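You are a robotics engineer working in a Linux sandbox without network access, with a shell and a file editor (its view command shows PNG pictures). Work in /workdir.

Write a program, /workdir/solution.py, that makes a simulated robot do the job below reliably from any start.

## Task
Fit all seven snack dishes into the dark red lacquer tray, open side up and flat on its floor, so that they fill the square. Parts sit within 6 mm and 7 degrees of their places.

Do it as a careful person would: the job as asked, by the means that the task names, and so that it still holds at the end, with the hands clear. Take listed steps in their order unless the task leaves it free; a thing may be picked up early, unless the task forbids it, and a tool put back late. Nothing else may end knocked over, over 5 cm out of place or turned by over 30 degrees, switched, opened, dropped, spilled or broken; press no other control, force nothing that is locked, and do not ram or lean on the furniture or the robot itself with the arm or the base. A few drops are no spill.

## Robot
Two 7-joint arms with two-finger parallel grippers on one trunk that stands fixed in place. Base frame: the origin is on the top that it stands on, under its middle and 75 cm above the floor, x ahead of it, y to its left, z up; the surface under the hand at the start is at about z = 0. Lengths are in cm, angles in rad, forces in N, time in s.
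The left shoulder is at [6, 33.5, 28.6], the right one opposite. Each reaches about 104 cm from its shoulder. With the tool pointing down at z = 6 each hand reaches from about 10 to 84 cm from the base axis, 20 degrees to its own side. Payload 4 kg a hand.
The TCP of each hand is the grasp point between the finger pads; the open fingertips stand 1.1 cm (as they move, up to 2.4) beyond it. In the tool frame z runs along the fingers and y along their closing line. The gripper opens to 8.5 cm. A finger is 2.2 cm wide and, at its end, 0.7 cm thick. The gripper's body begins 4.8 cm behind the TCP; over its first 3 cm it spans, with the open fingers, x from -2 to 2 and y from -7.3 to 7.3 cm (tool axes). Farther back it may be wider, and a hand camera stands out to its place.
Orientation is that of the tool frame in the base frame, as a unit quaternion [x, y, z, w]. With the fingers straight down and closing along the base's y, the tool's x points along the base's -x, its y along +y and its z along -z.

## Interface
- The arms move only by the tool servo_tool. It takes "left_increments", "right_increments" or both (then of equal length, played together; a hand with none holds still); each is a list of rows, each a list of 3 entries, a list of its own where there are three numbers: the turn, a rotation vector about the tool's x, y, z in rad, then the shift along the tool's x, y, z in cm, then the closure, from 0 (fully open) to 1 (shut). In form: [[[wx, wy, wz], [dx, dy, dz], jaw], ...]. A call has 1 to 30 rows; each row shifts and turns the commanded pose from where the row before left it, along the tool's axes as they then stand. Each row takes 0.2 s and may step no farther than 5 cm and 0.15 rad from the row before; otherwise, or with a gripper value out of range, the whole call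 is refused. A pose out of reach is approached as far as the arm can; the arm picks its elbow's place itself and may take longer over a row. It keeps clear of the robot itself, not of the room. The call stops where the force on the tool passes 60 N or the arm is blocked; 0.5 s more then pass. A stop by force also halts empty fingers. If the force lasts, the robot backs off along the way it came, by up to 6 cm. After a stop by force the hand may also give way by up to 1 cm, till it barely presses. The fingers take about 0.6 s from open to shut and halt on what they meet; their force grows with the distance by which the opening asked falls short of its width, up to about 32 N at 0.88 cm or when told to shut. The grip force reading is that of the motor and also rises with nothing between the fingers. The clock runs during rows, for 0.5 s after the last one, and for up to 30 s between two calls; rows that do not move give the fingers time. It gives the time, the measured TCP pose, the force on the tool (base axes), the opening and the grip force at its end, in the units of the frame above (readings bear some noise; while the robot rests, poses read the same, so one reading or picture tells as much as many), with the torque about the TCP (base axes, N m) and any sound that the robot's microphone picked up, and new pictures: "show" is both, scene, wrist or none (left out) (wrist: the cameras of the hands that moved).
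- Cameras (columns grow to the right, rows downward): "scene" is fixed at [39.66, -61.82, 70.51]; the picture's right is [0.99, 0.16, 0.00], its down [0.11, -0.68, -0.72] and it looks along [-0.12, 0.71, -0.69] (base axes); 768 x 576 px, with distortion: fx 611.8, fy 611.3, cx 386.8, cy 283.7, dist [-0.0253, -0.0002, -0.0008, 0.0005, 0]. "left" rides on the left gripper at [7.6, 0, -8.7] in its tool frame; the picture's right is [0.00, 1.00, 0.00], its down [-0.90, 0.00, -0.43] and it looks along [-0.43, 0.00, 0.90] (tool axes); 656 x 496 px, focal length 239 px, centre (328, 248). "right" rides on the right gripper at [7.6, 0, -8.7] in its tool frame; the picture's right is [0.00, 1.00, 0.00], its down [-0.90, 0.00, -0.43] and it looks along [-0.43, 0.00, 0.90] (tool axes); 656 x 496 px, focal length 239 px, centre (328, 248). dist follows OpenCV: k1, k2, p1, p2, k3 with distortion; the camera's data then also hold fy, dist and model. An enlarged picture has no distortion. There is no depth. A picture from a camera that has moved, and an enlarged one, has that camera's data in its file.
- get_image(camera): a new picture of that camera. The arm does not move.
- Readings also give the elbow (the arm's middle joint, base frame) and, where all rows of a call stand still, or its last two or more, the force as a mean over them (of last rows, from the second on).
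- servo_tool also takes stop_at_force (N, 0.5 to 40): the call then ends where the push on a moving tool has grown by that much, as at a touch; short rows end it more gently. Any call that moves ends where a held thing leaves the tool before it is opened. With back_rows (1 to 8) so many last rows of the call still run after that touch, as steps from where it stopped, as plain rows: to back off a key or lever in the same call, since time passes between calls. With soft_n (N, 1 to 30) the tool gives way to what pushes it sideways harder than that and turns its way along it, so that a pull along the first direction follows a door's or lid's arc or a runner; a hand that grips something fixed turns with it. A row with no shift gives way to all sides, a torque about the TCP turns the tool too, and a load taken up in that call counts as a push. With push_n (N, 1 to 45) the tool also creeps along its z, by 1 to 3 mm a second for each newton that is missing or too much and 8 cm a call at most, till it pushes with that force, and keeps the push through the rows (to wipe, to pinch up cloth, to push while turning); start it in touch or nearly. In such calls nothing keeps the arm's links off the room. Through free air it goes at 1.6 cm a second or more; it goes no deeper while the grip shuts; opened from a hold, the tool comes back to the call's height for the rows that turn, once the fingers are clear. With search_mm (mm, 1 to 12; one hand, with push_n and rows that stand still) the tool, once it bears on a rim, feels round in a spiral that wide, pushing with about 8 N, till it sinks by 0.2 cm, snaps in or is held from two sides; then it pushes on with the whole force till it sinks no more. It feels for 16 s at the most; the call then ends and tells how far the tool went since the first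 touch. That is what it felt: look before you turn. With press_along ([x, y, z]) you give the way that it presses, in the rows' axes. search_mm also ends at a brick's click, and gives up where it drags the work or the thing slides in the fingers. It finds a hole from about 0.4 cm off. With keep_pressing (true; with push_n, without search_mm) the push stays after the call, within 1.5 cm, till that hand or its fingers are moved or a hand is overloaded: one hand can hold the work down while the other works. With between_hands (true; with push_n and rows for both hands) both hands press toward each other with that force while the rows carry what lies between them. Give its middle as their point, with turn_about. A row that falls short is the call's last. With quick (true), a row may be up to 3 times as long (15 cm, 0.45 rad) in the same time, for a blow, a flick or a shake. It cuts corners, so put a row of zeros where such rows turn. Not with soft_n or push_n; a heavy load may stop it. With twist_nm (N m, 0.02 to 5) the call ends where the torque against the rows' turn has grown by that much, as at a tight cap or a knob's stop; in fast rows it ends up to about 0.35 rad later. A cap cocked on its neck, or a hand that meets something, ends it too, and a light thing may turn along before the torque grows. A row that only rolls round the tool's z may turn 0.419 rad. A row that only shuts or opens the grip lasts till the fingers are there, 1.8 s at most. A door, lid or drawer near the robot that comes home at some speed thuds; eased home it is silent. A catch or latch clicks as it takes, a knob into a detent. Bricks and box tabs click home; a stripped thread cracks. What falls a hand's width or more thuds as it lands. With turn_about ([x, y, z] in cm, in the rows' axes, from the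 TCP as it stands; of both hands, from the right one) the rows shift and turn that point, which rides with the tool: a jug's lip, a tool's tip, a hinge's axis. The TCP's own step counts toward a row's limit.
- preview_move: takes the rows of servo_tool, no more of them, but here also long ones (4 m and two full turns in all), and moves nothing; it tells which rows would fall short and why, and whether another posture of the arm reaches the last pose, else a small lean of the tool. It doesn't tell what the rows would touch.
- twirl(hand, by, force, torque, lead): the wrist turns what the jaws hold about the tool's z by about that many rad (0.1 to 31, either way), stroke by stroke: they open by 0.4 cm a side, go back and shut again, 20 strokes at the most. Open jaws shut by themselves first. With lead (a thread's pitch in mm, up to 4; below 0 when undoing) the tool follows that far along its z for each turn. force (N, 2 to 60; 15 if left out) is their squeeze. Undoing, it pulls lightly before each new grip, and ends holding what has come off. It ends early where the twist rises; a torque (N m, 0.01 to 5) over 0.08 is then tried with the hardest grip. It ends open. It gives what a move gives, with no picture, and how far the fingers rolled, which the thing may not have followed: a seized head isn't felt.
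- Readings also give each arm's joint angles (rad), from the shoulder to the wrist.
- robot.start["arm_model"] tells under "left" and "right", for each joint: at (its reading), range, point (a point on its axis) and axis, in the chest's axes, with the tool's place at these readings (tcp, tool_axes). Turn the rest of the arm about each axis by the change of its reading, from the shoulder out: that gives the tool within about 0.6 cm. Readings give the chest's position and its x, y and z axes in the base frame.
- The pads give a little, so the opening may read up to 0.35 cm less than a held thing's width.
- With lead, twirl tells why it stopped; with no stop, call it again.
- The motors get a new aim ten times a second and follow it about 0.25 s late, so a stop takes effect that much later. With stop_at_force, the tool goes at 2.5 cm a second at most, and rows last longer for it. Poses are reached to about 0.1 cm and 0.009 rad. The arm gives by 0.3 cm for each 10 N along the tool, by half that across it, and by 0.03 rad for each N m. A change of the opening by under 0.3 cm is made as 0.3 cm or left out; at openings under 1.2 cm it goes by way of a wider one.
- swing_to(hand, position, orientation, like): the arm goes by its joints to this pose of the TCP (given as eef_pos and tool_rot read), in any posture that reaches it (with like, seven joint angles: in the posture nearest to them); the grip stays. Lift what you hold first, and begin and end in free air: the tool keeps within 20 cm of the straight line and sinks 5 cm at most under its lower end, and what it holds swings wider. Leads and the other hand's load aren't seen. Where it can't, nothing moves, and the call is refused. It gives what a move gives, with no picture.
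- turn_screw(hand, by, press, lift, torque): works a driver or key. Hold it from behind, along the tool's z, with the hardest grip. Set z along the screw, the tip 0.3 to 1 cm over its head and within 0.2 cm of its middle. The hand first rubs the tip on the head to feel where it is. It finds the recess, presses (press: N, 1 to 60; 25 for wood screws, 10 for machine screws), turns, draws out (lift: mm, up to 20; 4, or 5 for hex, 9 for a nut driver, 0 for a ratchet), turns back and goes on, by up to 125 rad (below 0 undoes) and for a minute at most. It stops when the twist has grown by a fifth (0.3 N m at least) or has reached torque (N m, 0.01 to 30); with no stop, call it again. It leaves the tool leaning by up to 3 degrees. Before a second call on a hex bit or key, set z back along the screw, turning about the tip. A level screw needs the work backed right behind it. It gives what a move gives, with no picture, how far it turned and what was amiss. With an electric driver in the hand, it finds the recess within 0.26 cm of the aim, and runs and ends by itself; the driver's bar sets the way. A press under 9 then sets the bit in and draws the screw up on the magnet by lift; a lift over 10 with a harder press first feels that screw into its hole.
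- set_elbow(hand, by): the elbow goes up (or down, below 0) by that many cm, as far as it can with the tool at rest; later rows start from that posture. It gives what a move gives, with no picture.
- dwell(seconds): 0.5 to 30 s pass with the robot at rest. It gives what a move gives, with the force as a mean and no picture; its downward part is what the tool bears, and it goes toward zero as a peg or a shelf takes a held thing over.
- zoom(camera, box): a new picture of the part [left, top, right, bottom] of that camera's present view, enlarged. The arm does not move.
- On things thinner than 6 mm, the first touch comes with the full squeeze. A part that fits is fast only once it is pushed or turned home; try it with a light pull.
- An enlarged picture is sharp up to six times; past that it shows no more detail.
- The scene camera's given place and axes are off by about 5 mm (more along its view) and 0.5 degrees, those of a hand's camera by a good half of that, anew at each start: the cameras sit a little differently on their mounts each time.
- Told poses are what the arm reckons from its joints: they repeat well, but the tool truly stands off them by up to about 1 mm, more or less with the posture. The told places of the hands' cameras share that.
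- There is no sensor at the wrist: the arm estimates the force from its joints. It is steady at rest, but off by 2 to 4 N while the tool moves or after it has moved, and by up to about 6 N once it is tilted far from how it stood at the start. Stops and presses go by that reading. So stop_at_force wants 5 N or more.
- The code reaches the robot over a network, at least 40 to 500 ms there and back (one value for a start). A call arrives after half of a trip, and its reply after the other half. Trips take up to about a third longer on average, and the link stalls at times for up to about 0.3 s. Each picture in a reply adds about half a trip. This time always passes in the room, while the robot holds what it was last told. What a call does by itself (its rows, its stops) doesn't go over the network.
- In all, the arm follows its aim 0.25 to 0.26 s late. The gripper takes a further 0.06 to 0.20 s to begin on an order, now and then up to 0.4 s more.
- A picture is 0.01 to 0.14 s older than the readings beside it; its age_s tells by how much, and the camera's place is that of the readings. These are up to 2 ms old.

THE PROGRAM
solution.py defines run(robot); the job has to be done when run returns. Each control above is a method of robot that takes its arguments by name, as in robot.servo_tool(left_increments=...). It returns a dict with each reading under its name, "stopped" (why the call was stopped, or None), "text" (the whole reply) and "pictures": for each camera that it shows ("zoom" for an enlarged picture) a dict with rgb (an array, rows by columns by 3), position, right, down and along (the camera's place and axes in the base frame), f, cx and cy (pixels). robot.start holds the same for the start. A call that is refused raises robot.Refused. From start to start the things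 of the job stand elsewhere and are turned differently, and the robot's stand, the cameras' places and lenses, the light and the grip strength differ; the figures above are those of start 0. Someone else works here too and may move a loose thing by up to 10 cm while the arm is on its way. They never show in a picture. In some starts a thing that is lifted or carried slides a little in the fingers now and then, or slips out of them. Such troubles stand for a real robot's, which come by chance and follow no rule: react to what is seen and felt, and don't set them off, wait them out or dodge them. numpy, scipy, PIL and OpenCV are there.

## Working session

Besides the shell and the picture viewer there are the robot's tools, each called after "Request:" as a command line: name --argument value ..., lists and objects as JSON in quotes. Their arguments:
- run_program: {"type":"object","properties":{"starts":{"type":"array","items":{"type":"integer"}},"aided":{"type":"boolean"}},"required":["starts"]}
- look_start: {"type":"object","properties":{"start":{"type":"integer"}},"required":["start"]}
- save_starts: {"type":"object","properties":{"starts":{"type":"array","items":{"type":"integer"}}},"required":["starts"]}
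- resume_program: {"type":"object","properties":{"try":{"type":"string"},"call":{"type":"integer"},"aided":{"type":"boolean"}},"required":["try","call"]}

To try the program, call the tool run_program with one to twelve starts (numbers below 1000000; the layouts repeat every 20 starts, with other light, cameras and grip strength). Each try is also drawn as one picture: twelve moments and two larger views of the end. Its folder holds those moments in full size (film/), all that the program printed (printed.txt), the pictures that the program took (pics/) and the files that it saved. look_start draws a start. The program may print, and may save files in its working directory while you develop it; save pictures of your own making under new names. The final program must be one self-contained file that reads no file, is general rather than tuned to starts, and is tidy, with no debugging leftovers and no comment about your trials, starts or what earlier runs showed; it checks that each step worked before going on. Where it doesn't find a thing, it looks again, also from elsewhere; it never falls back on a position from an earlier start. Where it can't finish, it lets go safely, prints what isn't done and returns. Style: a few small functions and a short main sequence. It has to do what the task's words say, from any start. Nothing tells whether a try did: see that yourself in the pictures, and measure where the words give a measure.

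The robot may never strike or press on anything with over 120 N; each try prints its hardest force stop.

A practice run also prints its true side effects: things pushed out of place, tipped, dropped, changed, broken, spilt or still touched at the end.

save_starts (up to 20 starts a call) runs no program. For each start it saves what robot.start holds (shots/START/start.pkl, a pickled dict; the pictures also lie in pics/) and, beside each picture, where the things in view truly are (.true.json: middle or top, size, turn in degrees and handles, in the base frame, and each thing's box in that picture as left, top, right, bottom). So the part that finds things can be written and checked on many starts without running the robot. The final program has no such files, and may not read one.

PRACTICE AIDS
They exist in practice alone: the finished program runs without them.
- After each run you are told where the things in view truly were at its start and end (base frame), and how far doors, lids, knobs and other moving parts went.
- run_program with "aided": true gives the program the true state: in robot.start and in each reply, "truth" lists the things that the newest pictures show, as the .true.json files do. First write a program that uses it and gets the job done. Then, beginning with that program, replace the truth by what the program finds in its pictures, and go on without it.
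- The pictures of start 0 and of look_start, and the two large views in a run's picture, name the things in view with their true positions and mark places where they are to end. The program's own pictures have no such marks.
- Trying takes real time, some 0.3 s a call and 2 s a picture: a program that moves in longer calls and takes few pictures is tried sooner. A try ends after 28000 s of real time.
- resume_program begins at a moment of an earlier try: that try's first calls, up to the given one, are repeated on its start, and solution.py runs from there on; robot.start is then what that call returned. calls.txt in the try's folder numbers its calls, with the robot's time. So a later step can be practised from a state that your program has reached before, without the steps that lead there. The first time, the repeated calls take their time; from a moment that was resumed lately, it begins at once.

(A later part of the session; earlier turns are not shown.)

View /workdir/dev/m.png

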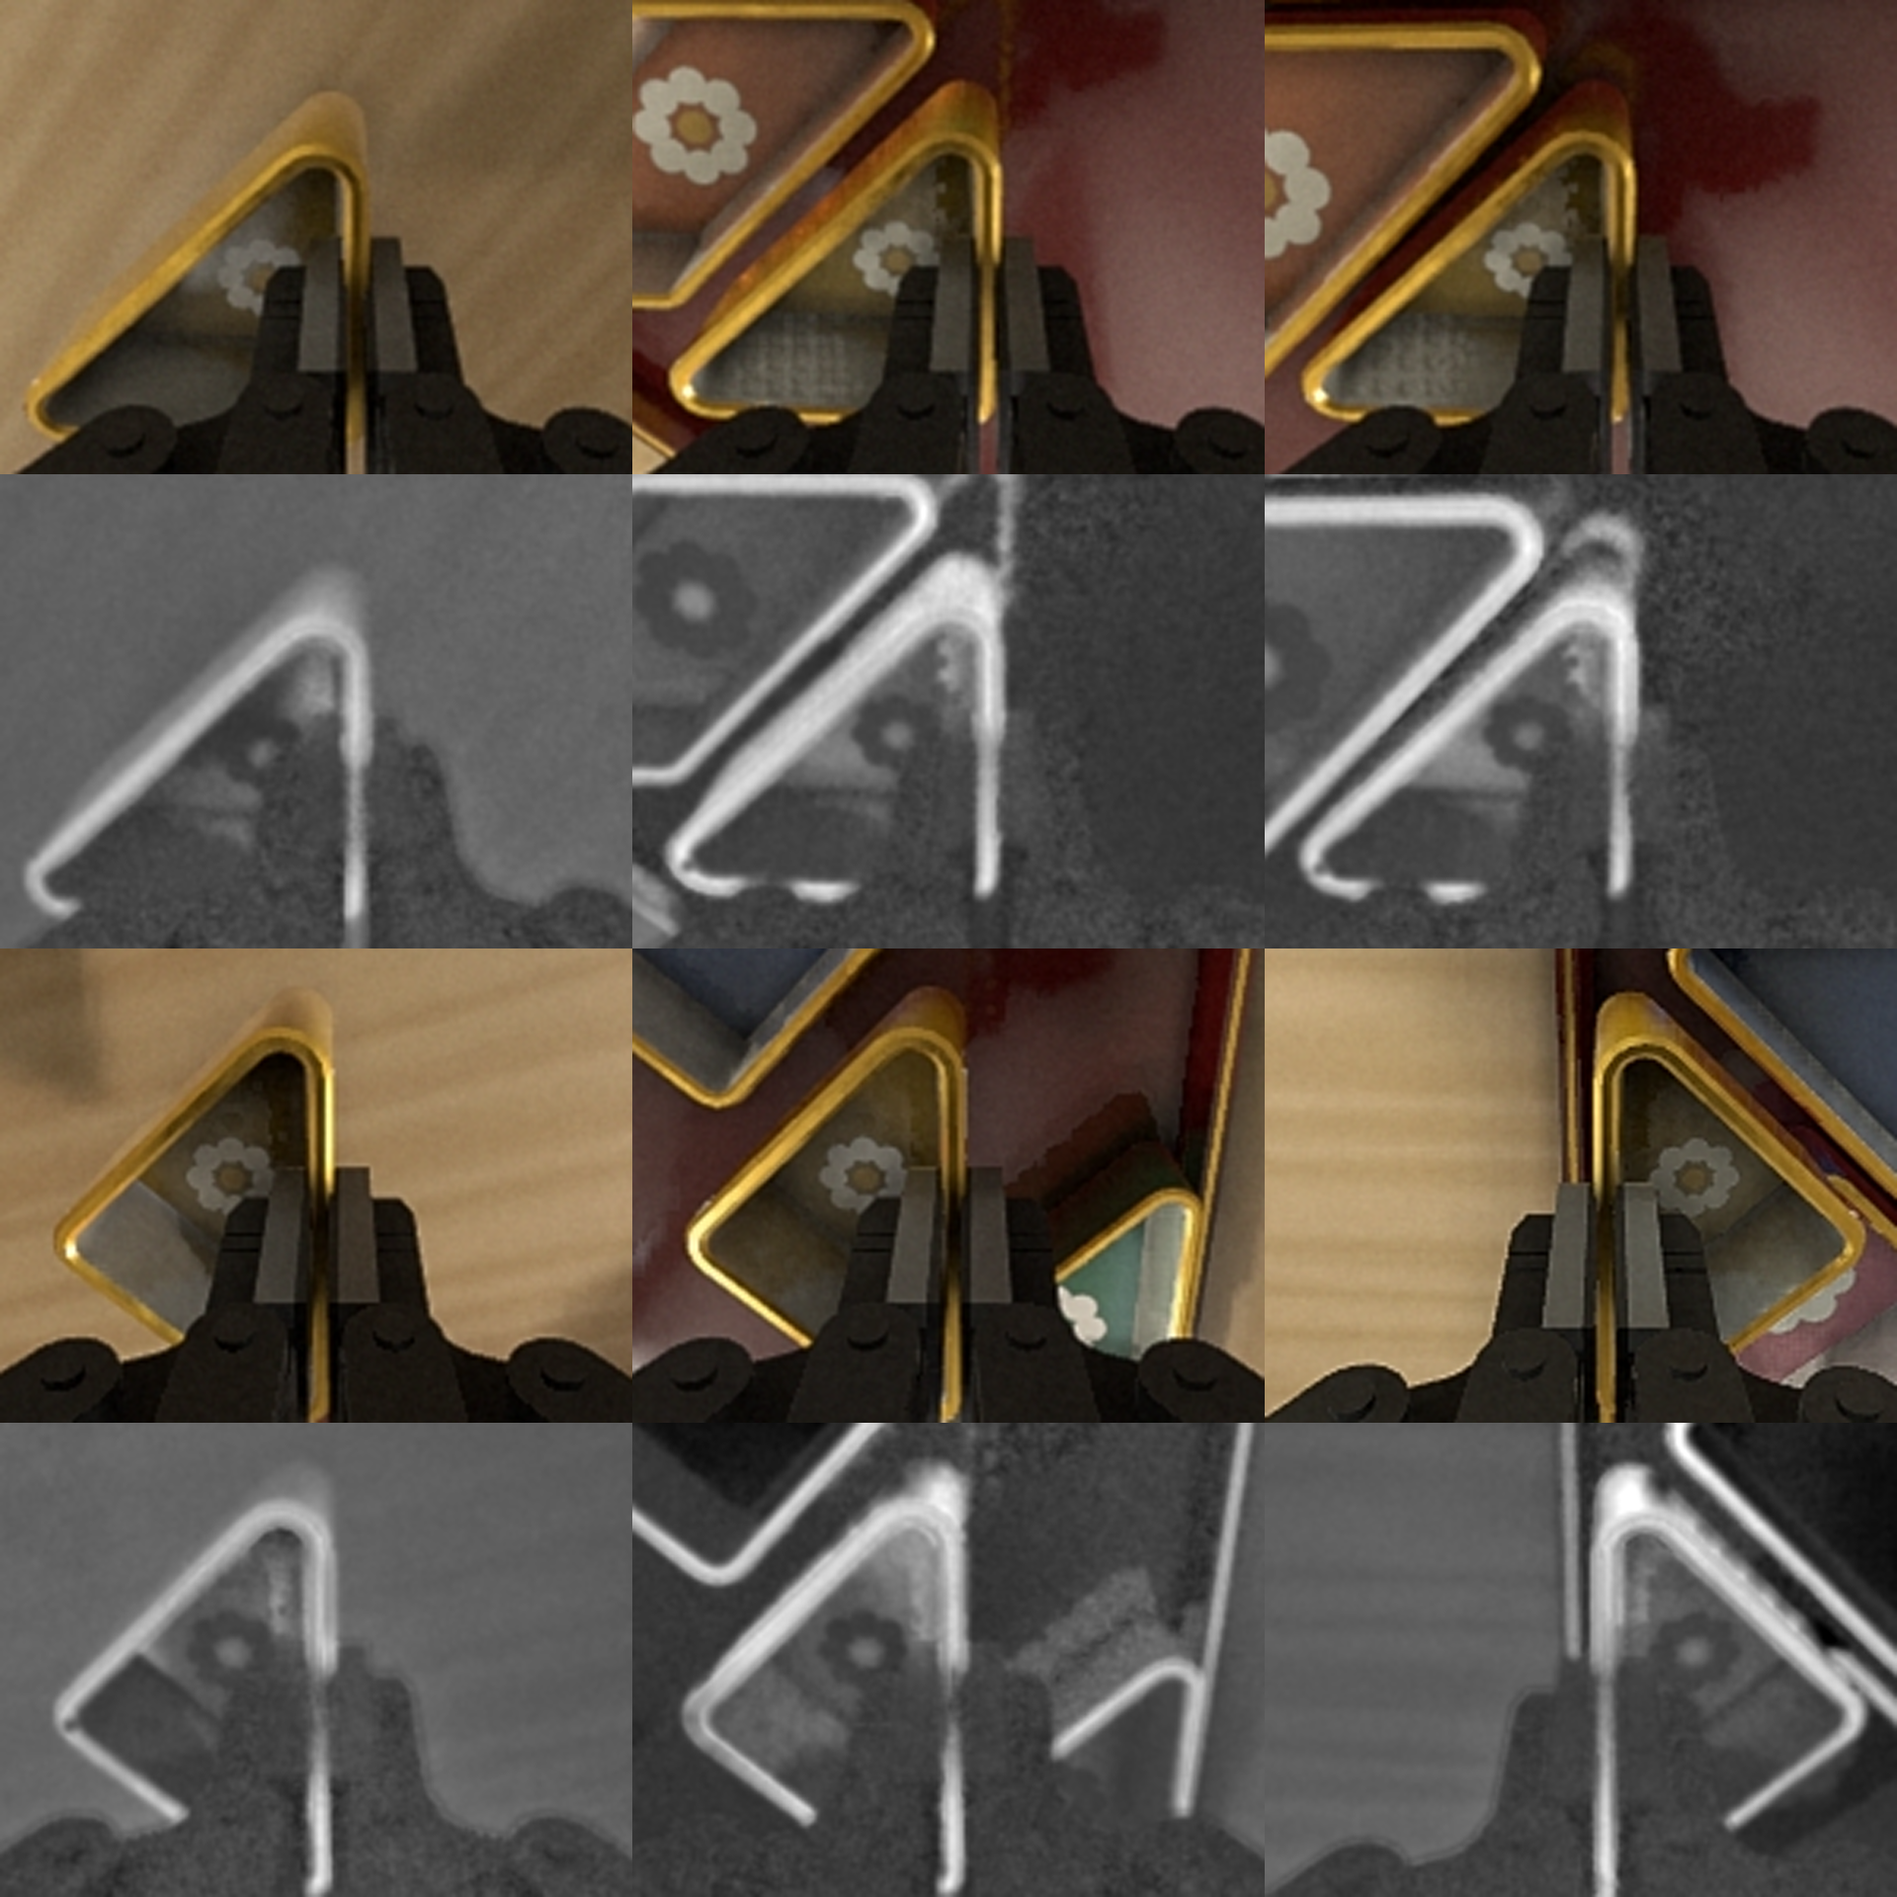

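```bash
cd /workdir; ls; wc -l src/*.py; cat src/a_head.py src/b_geom.py
```

```text
dev
pics
runs
shots
solution.py
src
start0
   30 src/a_head.py
  111 src/b_geom.py
  250 src/c_see.py
   49 src/d_room.py
  185 src/e_arm.py
  130 src/f_plan.py
  137 src/g_table.py
  326 src/h_job.py
 1218 total
"""Fits the seven tangram snack dishes into the lacquer tray.

Every dish and the tray carry a gold rim. The hand cameras find these rims and fit them to a
fraction of a millimetre. A dish is pinched by one wall, carried low, lined up with its
neighbours and the tray as seen in one picture, lowered, released and checked.
Lengths are in cm, angles in rad, and poses are 4 x 4 matrices in the base frame.
"""
from collections import Counter, defaultdict, namedtuple
from functools import cached_property, lru_cache
from itertools import product

import cv2
import numpy as np
from numpy.linalg import inv, norm
from scipy.ndimage import gaussian_filter1d
from scipy.optimize import minimize
from scipy.spatial.transform import Rotation

UNIT = 5.2                      # a quarter of the side of the tangram square
DISH_HEIGHT, DISH_FLOOR, DISH_INSET, DISH_WALL, DISH_ROUNDING = 2.8, 0.4, 0.1, 0.31, 0.7
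TRAY_FLOOR, TRAY_HEIGHT, TRAY_INNER, TRAY_OUTER = 0.7, 1.8, 10.7, 11.25
LAYOUT = [("large", [(0, 0), (4, 0), (2, 2)]),
          ("large", [(0, 4), (0, 0), (2, 2)]),
          ("medium", [(2, 4), (4, 2), (4, 4)]),
          ("small", [(4, 0), (4, 2), (3, 1)]),
          ("small", [(3, 3), (1, 3), (2, 2)]),
          ("square", [(2, 2), (3, 1), (4, 2), (3, 3)]),
          ("slanted", [(1, 3), (3, 3), (2, 4), (0, 4)])]
FLOOR_HUES = {"large": -2.0, "medium": 2.55, "small": 1.3, "square": -0.3, "slanted": 0.62}
CLUTTER_HEIGHT = 7.5            # other things on the top are lower than this


# ---------------------------------------------------------------- geometry

def frame(x=0.0, y=0.0, z=0.0, yaw=0.0):
    c, s = np.cos(yaw), np.sin(yaw)
    return np.array([[c, -s, 0, x], [s, c, 0, y], [0, 0, 1, z], [0, 0, 0, 1.0]])


def motion(delta):
    """Pose(s) from six numbers each: a shift and a rotation vector."""
    delta = np.asarray(delta, float)
    pose = np.tile(np.eye(4), delta.shape[:-1] + (1, 1))
    pose[..., :3, :3] = Rotation.from_rotvec(delta[..., 3:]).as_matrix()
    pose[..., :3, 3] = delta[..., :3]
    return pose


def difference(a, b):
    """The six numbers that lead from pose a to pose b, in the axes of a."""
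    step = inv(a) @ b
    return np.r_[step[:3, 3], Rotation.from_matrix(step[:3, :3]).as_rotvec()]


def apply(pose, points):
    return points @ np.swapaxes(pose[..., :3, :3], -1, -2) + pose[..., None, :3, 3]


def raised(pose, height):
    return frame(z=height) @ pose


def heading(pose):
    return np.arctan2(-pose[..., 0, 1], pose[..., 1, 1])


def levelled(pose, height):
    return frame(*pose[:2, 3], height, heading(pose))


def wrap(angle):
    return (angle + np.pi) % (2 * np.pi) - np.pi


def unit(v):
    return v / np.maximum(norm(v, axis=-1, keepdims=True), 1e-9)


def at_height(xy, z):
    return np.concatenate([xy, np.full(xy.shape[:-1] + (1,), float(z))], axis=-1)


class Shape:
    """A convex dish or tray about the middle of its underside, with points along its gold rim."""

    def __init__(self, name, corners, inset=DISH_INSET, rounding=DISH_ROUNDING, height=DISH_HEIGHT,
                 rim_inset=0.257, rim_height=2.675, rim_radius=0.15):
        self.name, self.height, self.rim_radius = name, height, rim_radius
        self.cell = (np.array(corners) - np.mean(corners, axis=0)) * UNIT
        self.along = unit(np.roll(self.cell, -1, axis=0) - self.cell)
        self.out = self.along[:, ::-1] * [1, -1]
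        self.reach = (self.cell * self.out).sum(1) - inset
        bisector = self.out + np.roll(self.out, 1, axis=0)
        core = self.cell - (inset + rounding) * bisector / (bisector * self.out).sum(1, keepdims=True)
        rim, tangents, outline, self.sides = [], [], [], []
        for a, b, along, out, before in zip(core, np.roll(core, -1, axis=0), self.along, self.out,
                                            np.roll(self.out, 1, axis=0)):
            line = np.linspace(a, b, int(np.clip(norm(b - a) / 0.5, 10, 24)))
            rim.append(line + out * (inset + rounding - rim_inset))
            tangents.append(np.tile(along, (len(line), 1)))
            outline.append(a + rounding * unit(np.linspace(before, out, 7)[1:-1]))
            outline.append(line + out * rounding)
            self.sides.append(rim[-1][[0, -1]])
        self.rim = at_height(np.vstack(rim), rim_height)
        self.tangents = at_height(np.vstack(tangents), 0)
        self.outline = at_height(np.vstack(outline), 0)
        *incentre, _ = np.linalg.lstsq(at_height(self.out, 1), self.reach, rcond=None)[0]
        lengths = norm(np.roll(self.cell, -1, axis=0) - self.cell, axis=1)
        self.flower, self.flower_radius = np.r_[incentre, DISH_FLOOR], 0.68 * (lengths @ self.reach / lengths.sum() - 0.71)

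    def heights(self, pose):
        """The heights of points round the underside."""
        return apply(pose, self.outline)[:, 2]

    def offset(self, a, b):
        """How far the corners at one pose lie, at most, from those at another."""
        corners = at_height(self.cell, 0)
        return norm(apply(a, corners)[:, None] - apply(b, corners), axis=-1).min(1).max()

    def distance(self, pose, points):
        """How far points lie outside the side walls (negative inside)."""
        return (apply(inv(pose), points)[..., :2] @ self.out.T - self.reach).max(-1)

    def parting(self, pose, points):
        """How far all the points together lie beyond one of the side walls."""
        return (apply(inv(pose), points)[:, :2] @ self.out.T - self.reach).min(0).max()

    def hides(self, pose, points, eye, margin=0.3):
        """Which points, lower than this shape's top, lie behind it as seen from the eye."""
        points, eye = apply(inv(pose), points), apply(inv(pose), eye[None])
        faces = np.vstack([at_height(self.out, 0), [0, 0, 1], [0, 0, -1]])
        room = np.r_[self.reach + margin, self.height, 0] - points @ faces.T
        rate = (eye - points) @ faces.T + 1e-9
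        enter = np.where(rate < 0, room / rate, 0).max(-1)
        leave = np.where(rate > 0, room / rate, 1).min(-1)
        return (enter < leave) & (points[..., 2] < self.height - 0.5)


SHAPES = {name: Shape(name, corners) for name, corners in LAYOUT}
TRAY = Shape("tray", [(0, 0), (4, 0), (4, 4), (0, 4)], 2 * UNIT - TRAY_OUTER, 0.9, TRAY_HEIGHT,
             rim_inset=-0.583, rim_height=TRAY_HEIGHT, rim_radius=0.1)
```

```bash
cd /workdir; cat src/c_see.py src/d_room.py
```

```text
# ---------------------------------------------------------------- seeing

FLAT = np.array([1.0, 1.0, 0.05, 0.003, 0.003, 0.2])    # leeway of a thing that stands on a surface
ROUGH = np.array([1.0, 1.0, 0.5, 0.01, 0.01, 0.2])      # the same, seen by a camera that is not yet calibrated
LOOSE = np.array([1.0, 1.0, 1.0, 0.2, 0.2, 0.2])        # leeway of a thing that may lie any way


class Camera:
    """A hand camera; `error` is its true pose relative to the told one."""

    def __init__(self):
        self.error, self.calibrated = np.eye(4), False


class View:
    """One picture of a hand camera."""

    def __init__(self, picture, camera):
        self.camera, self.told = camera, np.eye(4)
        self.told[:3, :3] = Rotation.from_matrix(
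            np.c_[picture["right"], picture["down"], picture["along"]]).as_matrix()
        self.told[:3, 3] = picture["position"]
        self.focal, self.centre = picture["f"], np.array([picture["cx"], picture["cy"]]) - 0.5
        self.rgb = cv2.GaussianBlur(picture["rgb"].astype(np.float32), (0, 0), 0.6)
        _, green, blue = cv2.split(self.rgb)
        light = cv2.GaussianBlur(green, (0, 0), 12)
        self.gold = (green - blue) / np.sqrt((green + blue + 20) * (light + 20) / 2)
        ridge = cv2.morphologyEx(cv2.GaussianBlur(self.gold, (0, 0), 0.7), cv2.MORPH_TOPHAT, np.ones((13, 13)))
        self.ridge = cv2.GaussianBlur(cv2.dilate(np.clip(ridge / 0.13 - 0.55, 0, 1), np.ones((3, 3))), (0, 0), 1)

    @cached_property
    def edges(self):
        return list(gold_edges(self))

    @property
    def pose(self):
        return self.told @ self.camera.error

    @property
    def eye(self):
        return self.pose[:3, 3]

    def rays(self, points):
        local = (points - self.eye) @ self.pose[:3, :3]
        return local[..., :2] / np.maximum(local[..., 2:], 1e-3)

    def pixels(self, points):
        return self.rays(points) * self.focal + self.centre

    def sample(self, image, points, how=cv2.INTER_LINEAR):
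        pixels = np.clip(self.pixels(points), -9, 9999).astype(np.float32)
        return cv2.remap(image, pixels, None, how)

    def shows(self, points):
        """Which points lie within the picture and beside the nearly shut fingers."""
        rays = self.rays(points)
        pixels = rays * self.focal + self.centre
        inside = ((pixels > 6) & (pixels < np.array(self.gold.shape[::-1]) - 7)).all(-1)
        side = abs(rays[..., 0])
        return inside & (rays[..., 1] < np.where(side < 0.27, 0.07, np.maximum(0.27, 0.72 * side - 0.06)))

    def ground(self, pixels, height):
        """Where the rays through these pixels meet a level plane."""
        rays = at_height((pixels - self.centre) / self.focal, 1) @ self.pose[:3, :3].T
        return self.eye + rays * (height - self.eye[2]) / np.minimum(rays[..., 2:], -1e-3)


class Rims:
    """The rim points of one or several things that move as one body."""

    def __init__(self, parts):
        self.parts = parts
        self.points = np.vstack([apply(pose, shape.rim) for shape, pose in parts])
        self.tangents = np.vstack([shape.tangents @ pose[:3, :3].T for shape, pose in parts])
        self.radii = np.concatenate([np.full(len(shape.rim), shape.rim_radius) for shape, _ in parts])

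    def visible(self, view, pose, others):
        points = apply(pose, self.points)
        seen = view.shows(points) & (unit(view.eye - points)[:, 2] > 0.45)
        for shape, place in [(s, pose @ p) for s, p in self.parts if s is not TRAY] + list(others):
            seen &= ~shape.hides(place, points, view.eye)
        return seen


def trace(view, points, tangents, radii, span):
    """Seeks the gold band across each rim point; gives the way across, its offset and its contrast."""
    across = unit(np.cross(tangents, points - view.eye))
    step = 0.025
    offsets = np.arange(-round(span / step) - 12, round(span / step) + 13) * step
    lines = points[:, None] + offsets[:, None] * across[:, None]
    profile = sum(view.sample(view.gold, lines + shift * tangents[:, None], cv2.INTER_CUBIC)
                  for shift in (-0.18, -0.06, 0.06, 0.18)) / 4
    slope = gaussian_filter1d(profile, 1.5, axis=1, order=1) / step
    middles = np.arange(12, len(offsets) - 12)
    width = np.round(radii / step).astype(int)[:, None]
    rise = np.maximum(np.take_along_axis(slope, middles - width, 1), 0)
    fall = np.maximum(-np.take_along_axis(slope, middles + width, 1), 0)
    band = np.sqrt(rise * fall) + 0.1 * (rise + fall)
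    best = (band * (1 - 0.3 * (offsets[middles] / span) ** 2)).argmax(1)
    sharpness = np.minimum(view.focal / norm(points - view.eye, axis=1), 15) / 15
    return across, offsets[middles][best], band[np.arange(len(best)), best] / sharpness


def find_flower(view, shape, pose, span):
    """Where the middle of the flower on a dish's floor is seen, or None."""
    step, pixel = 0.025, view.pixels(apply(pose, shape.flower[None]))[0]
    if shape is TRAY or pixel.min() < 0 or (pixel > view.gold.shape[::-1]).any():
        return None
    inner, play = round(0.5 * shape.flower_radius / step), round(span / step)
    grid = np.moveaxis(np.mgrid[-inner - play:inner + play + 1, -inner - play:inner + play + 1], 0, -1) * step
    points = apply(pose, at_height(grid, 0) + shape.flower)
    heart = -np.clip(norm(grid[play:-play, play:-play], axis=-1) / shape.flower_radius, 0.22, 0.38)
    match = cv2.matchTemplate(view.sample(view.gold, points), heart.astype(np.float32), cv2.TM_CCOEFF_NORMED)
    row, column = np.unravel_index(match.argmax(), match.shape)
    return points[inner + row, inner + column] if match.max() > 0.7 else None


def observe(view, rims, pose, others, span):
    """The rim points and flowers that a view shows, each with a plane through the camera that holds it."""
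    seen = rims.visible(view, pose, others)
    if not seen.any():
        return np.zeros((0, 3)), np.zeros((0, 3)), 0
    points, tangents = apply(pose, rims.points[seen]), rims.tangents[seen] @ pose[:3, :3].T
    across, offsets, contrast = trace(view, points, tangents, rims.radii[seen], span)
    planes = np.cross(tangents, points + offsets[:, None] * across - view.eye)[contrast > 0.6]
    points = rims.points[seen][contrast > 0.6]
    for shape, place in rims.parts:
        flower = find_flower(view, shape, pose @ place, span)
        if flower is not None:
            points = np.vstack([points, apply(place, np.tile(shape.flower, (8, 1)))])
            planes = np.vstack([planes, np.tile(np.cross(np.eye(3)[:2], flower - view.eye), (4, 1))])
    return points, unit(planes) @ view.pose[:3, :3], len(points) + (contrast <= 0.6).sum()


def equations(view, pose, points, planes):
    """Distances of rim points from their planes, their spread, and their rates with body and camera."""
    relative = inv(view.pose) @ pose
    in_camera, in_body = apply(relative, points), planes @ relative[:3, :3]
    rates = np.c_[in_body, np.cross(points, in_body), -planes, -np.cross(in_camera, planes)]
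    return (in_camera * planes).sum(1), 0.015 + 0.25 * norm(in_camera, axis=1) / view.focal, rates


def fit(views, rims, guess, leeway, others=(), spans=(0.5, 0.25, 0.15), calibrate=False):
    """Fits a body's pose to the views; gives it with the share of the visible rim that agrees."""
    camera, pose = views[0].camera, guess
    weights = 1 / np.r_[leeway, [0.5] * 3, [0.01] * 3] ** 2
    free = 12 if calibrate else 6
    for span in spans:
        observations = [observe(view, rims, pose, others, span) for view in views]
        for tolerance in (span / 2, span / 4, 0, 0):
            errors, spread, rates = map(np.concatenate, zip(*(
                equations(view, pose, points, planes) for view, (points, planes, _) in zip(views, observations))))
            trust = 0.25 / spread ** 2 / (1 + (errors / np.maximum(1.5 * spread, tolerance)) ** 2)
            drift = np.r_[difference(guess, pose), difference(np.eye(4), camera.error)]
            matrix = rates.T @ (rates * trust[:, None]) + np.diag(weights)
            step = -np.linalg.solve(matrix[:free, :free], (rates.T @ (errors * trust) + weights * drift)[:free])
            pose = pose @ motion(step[:6])
            if calibrate:
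                camera.error = camera.error @ motion(step[6:])
    agree = abs(errors) < 2.5 * spread
    pinned = np.linalg.eigvalsh(rates[agree, :2].T @ rates[agree, :2])[0] > 1.5
    return pose, pinned * agree.sum() / max(sum(count for _, _, count in observations), 15)


def promising(views, rims, poses, count):
    """The few poses, well apart, whose rims fall best on gold lines."""
    scores, marks = np.zeros(len(poses)), rims.points[::2]
    for view, start in product(views, range(0, len(poses), 5000)):
        points = apply(poses[start:start + 5000], marks)
        scores[start:start + 5000] += np.where(view.shows(points), view.sample(view.ridge, points), 0.3).mean(1)
    chosen, points = [], apply(poses, marks[::5])
    while len(chosen) < count and scores.max(initial=0) > 0.4 * len(views):
        best = scores.argmax()
        chosen.append(poses[best])
        scores[norm(points - points[best], axis=2).max(1) < 0.6] = 0
    return chosen


def gold_edges(view):
    """The straight edges of gold lines in a picture, as pairs of pixels."""
    edges = cv2.createLineSegmentDetector().detect(np.clip(view.gold * 170 + 40, 0, 255).astype(np.uint8))[0]
    for pixels in [] if edges is None else edges.reshape(-1, 2, 2):
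        line = view.ground(np.linspace(*pixels, 8), DISH_HEIGHT)
        if (1.8 < norm(line[0] - line[-1]) < 25 and unit(view.eye - line[-1])[2] > 0.5
                and view.sample(view.ridge, line[None]).mean() > 0.3):
            yield pixels


def laid_along(shape, a, b, rolls=(0,)):
    """Poses that lay one side of a shape's rim along the edge from a to b, rolled about it by these angles."""
    run = unit(b - a)
    edge = frame(*(a + b) / 2, np.arctan2(run[1], run[0])) @ motion([0, 0, 0, 0, -np.arcsin(run[2]), 0])
    poses = []
    for (start, end), along in zip(shape.sides, shape.along):
        side = inv(frame(*(start + end) / 2, shape.rim[0, 2], np.arctan2(along[1], along[0])))
        play = (norm(end - start) - norm(b - a)) / 2 + 1.2
        steps = [[shift, -shape.rim_radius, 0, roll, 0, 0] for shift in np.arange(-play, play, 0.3) for roll in rolls]
        poses += list(edge @ motion(steps) @ side) if steps else []
    return poses


def right_colour(view, shape, pose):
    """Whether the floor that shows through the opening has the colour of this shape."""
    opening = at_height(np.mgrid[-12:12:0.3, -12:12:0.3].reshape(2, -1).T, shape.height)
    opening = opening[shape.distance(np.eye(4), opening) < -0.55]
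    rays = opening - apply(inv(pose), view.eye[None])
    floor = opening + rays * (DISH_FLOOR - shape.height) / rays[:, 2:]
    floor = apply(pose, floor[shape.distance(np.eye(4), floor) < -0.6])
    floor = floor[view.shows(floor)]
    if len(floor) < 4:
        return False
    rgb = view.sample(view.rgb, floor[None])[0] + 4
    glaze = rgb[rgb[:, 2] <= np.median(rgb[:, 2])]
    red, yellow = np.median(np.log(glaze[:, :2] / glaze[:, 1:]), axis=0) - [0.04, 0.08]
    return np.hypot(red, yellow) > 0.1 and abs(wrap(np.arctan2(yellow, red) - FLOOR_HUES[shape.name])) < 0.5


def detect(view, shape, level=0.0, leeway=FLAT, others=(), contents=()):
    """The things of this shape that the view shows standing at this height, best first, as (share, pose)."""
    rims, found = Rims([(shape, np.eye(4)), *contents]), []
    poses = [pose for pixels in view.edges for pose in laid_along(shape, *view.ground(pixels[::-1], level + shape.rim[0, 2]))]
    for guess in promising([view], rims, np.reshape(poses, (-1, 4, 4)), 8):
        pose, share = fit([view], rims, guess, leeway, others, spans=(0.7, 0.4, 0.25))
        if shape is TRAY or right_colour(view, shape, pose):
            found.append((share * min(1, 0.5 + 0.6 * rims.visible(view, pose, others).mean()), pose))
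    return sorted(found, key=lambda item: -item[0])


def detect_fallen(views, shape, near, others):
    """The best fit, as (share, pose), of a dish that may lie tilted or on other things near a point."""
    rims, poses, levels = Rims([(shape, np.eye(4))]), [], np.arange(2.4, 7.3, 0.6)
    for view in views:
        known = np.vstack([view.pixels(apply(pose, other.rim)) for other, pose in others] + [np.zeros((1, 2))])
        for pixels in view.edges:
            line = np.linspace(*pixels, 5)
            if (norm(view.ground(line, DISH_HEIGHT) - near, axis=1).min() > 14
                    or norm(line[:, None] - known, axis=2).min(1).max() < 5):
                continue
            for first, last in product(levels, levels):
                a, b = view.ground(pixels[1:], first)[0], view.ground(pixels[:1], last)[0]
                if abs(first - last) < 0.65 * norm(b - a):
                    poses += laid_along(shape, a, b, np.linspace(-0.7, 0.7, 9))
    poses = np.reshape(poses, (-1, 4, 4))
    lowest = apply(poses, shape.outline[::6])[..., 2].min(1)
    poses = poses[(lowest > -0.7) & (lowest < TRAY_FLOOR + DISH_HEIGHT + 0.7)]
    fits = [fit(views, rims, guess, LOOSE, others, spans=(0.7, 0.5, 0.3, 0.2)) for guess in promising(views, rims, poses, 25)]
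    fits = [(share, pose) for pose, share in fits if any(right_colour(view, shape, pose) for view in views)]
    return max(fits, key=lambda item: item[0], default=(0, None))


class Room:
    """Where the bare top has been seen. The walls stand at its far and left edges."""

    CELL, ORIGIN = 0.5, np.array([-20.0, -60.0])

    def __init__(self):
        self.posts = np.zeros((0, 3))
        self.grid = at_height(np.moveaxis(np.mgrid[:240, :320], 0, -1) * self.CELL + self.ORIGIN, 0)
        self.seen, self.wood = np.zeros((2, 240, 320))
        self.low = np.zeros((240, 320), bool)
        self.walls, self.space = np.zeros(2), self.seen

    def add(self, view, things=()):
        """Takes in a view; the top under and behind the known things counts as open."""
        shown = view.shows(self.grid) & (unit(view.eye - self.grid)[..., 2] > 0.4)
        rgb = view.sample(cv2.blur(view.rgb, (3, 3)), self.grid) + 4
        tint = np.log(rgb[..., :2] / rgb[..., 1:])
        warmth = tint.sum(-1)
        warm = shown & (tint.min(-1) > 0.03) & (abs(tint[..., 0] - tint[..., 1]) < 0.3)
        if warm.sum() < 500:
            return
        wood = np.median(tint[warm & (warmth >= np.median(warmth[warm]))], axis=0)
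        self.seen += shown
        self.wood += warm & (warmth > 0.66 * wood.sum()) & (norm(tint - wood, axis=-1) < 0.55 * norm(wood))
        for shape, pose in things:
            self.low |= shape.distance(pose, self.grid) < 1.5
        for axis in (0, 1):
            wood, seen = self.wood.sum(1 - axis), self.seen.sum(1 - axis)
            lines = np.flatnonzero((wood > 0.3 * seen) & (wood > 20))
            self.walls[axis] = self.ORIGIN[axis] + self.CELL * lines.max(initial=0)
        blocked = ((self.wood <= 0.15 * self.seen) & (self.seen > 0) & ~self.low).astype(np.uint8)
        blocked = cv2.morphologyEx(blocked, cv2.MORPH_OPEN, cv2.getStructuringElement(cv2.MORPH_ELLIPSE, (11, 11)))
        self.space = cv2.distanceTransform(1 - blocked, cv2.DIST_L2, 5) * self.CELL

    def cells(self, points):
        cells = np.round((points[..., :2] - self.ORIGIN) / self.CELL).astype(int)
        return tuple(np.moveaxis(np.clip(cells, 0, np.array(self.seen.shape) - 1), -1, 0))

    def bare(self, points):
        return (self.wood > 0.3 * self.seen)[self.cells(points)]

    def clearance(self, points, radii=0.0):
        """Distance of balls from the walls and the robot's posts and, low down, from things on the top."""
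        xy = points[..., :2]
        clutter = np.where(points[..., 2] - radii < CLUTTER_HEIGHT, self.space[self.cells(points)], 99)
        posts = (norm(xy[..., None, :] - self.posts[:, :2], axis=-1) - self.posts[:, 2]).min(-1)
        return np.minimum(np.minimum((self.walls - xy).min(-1), posts) - radii, np.maximum(clutter - radii - 1, 0.51))
```

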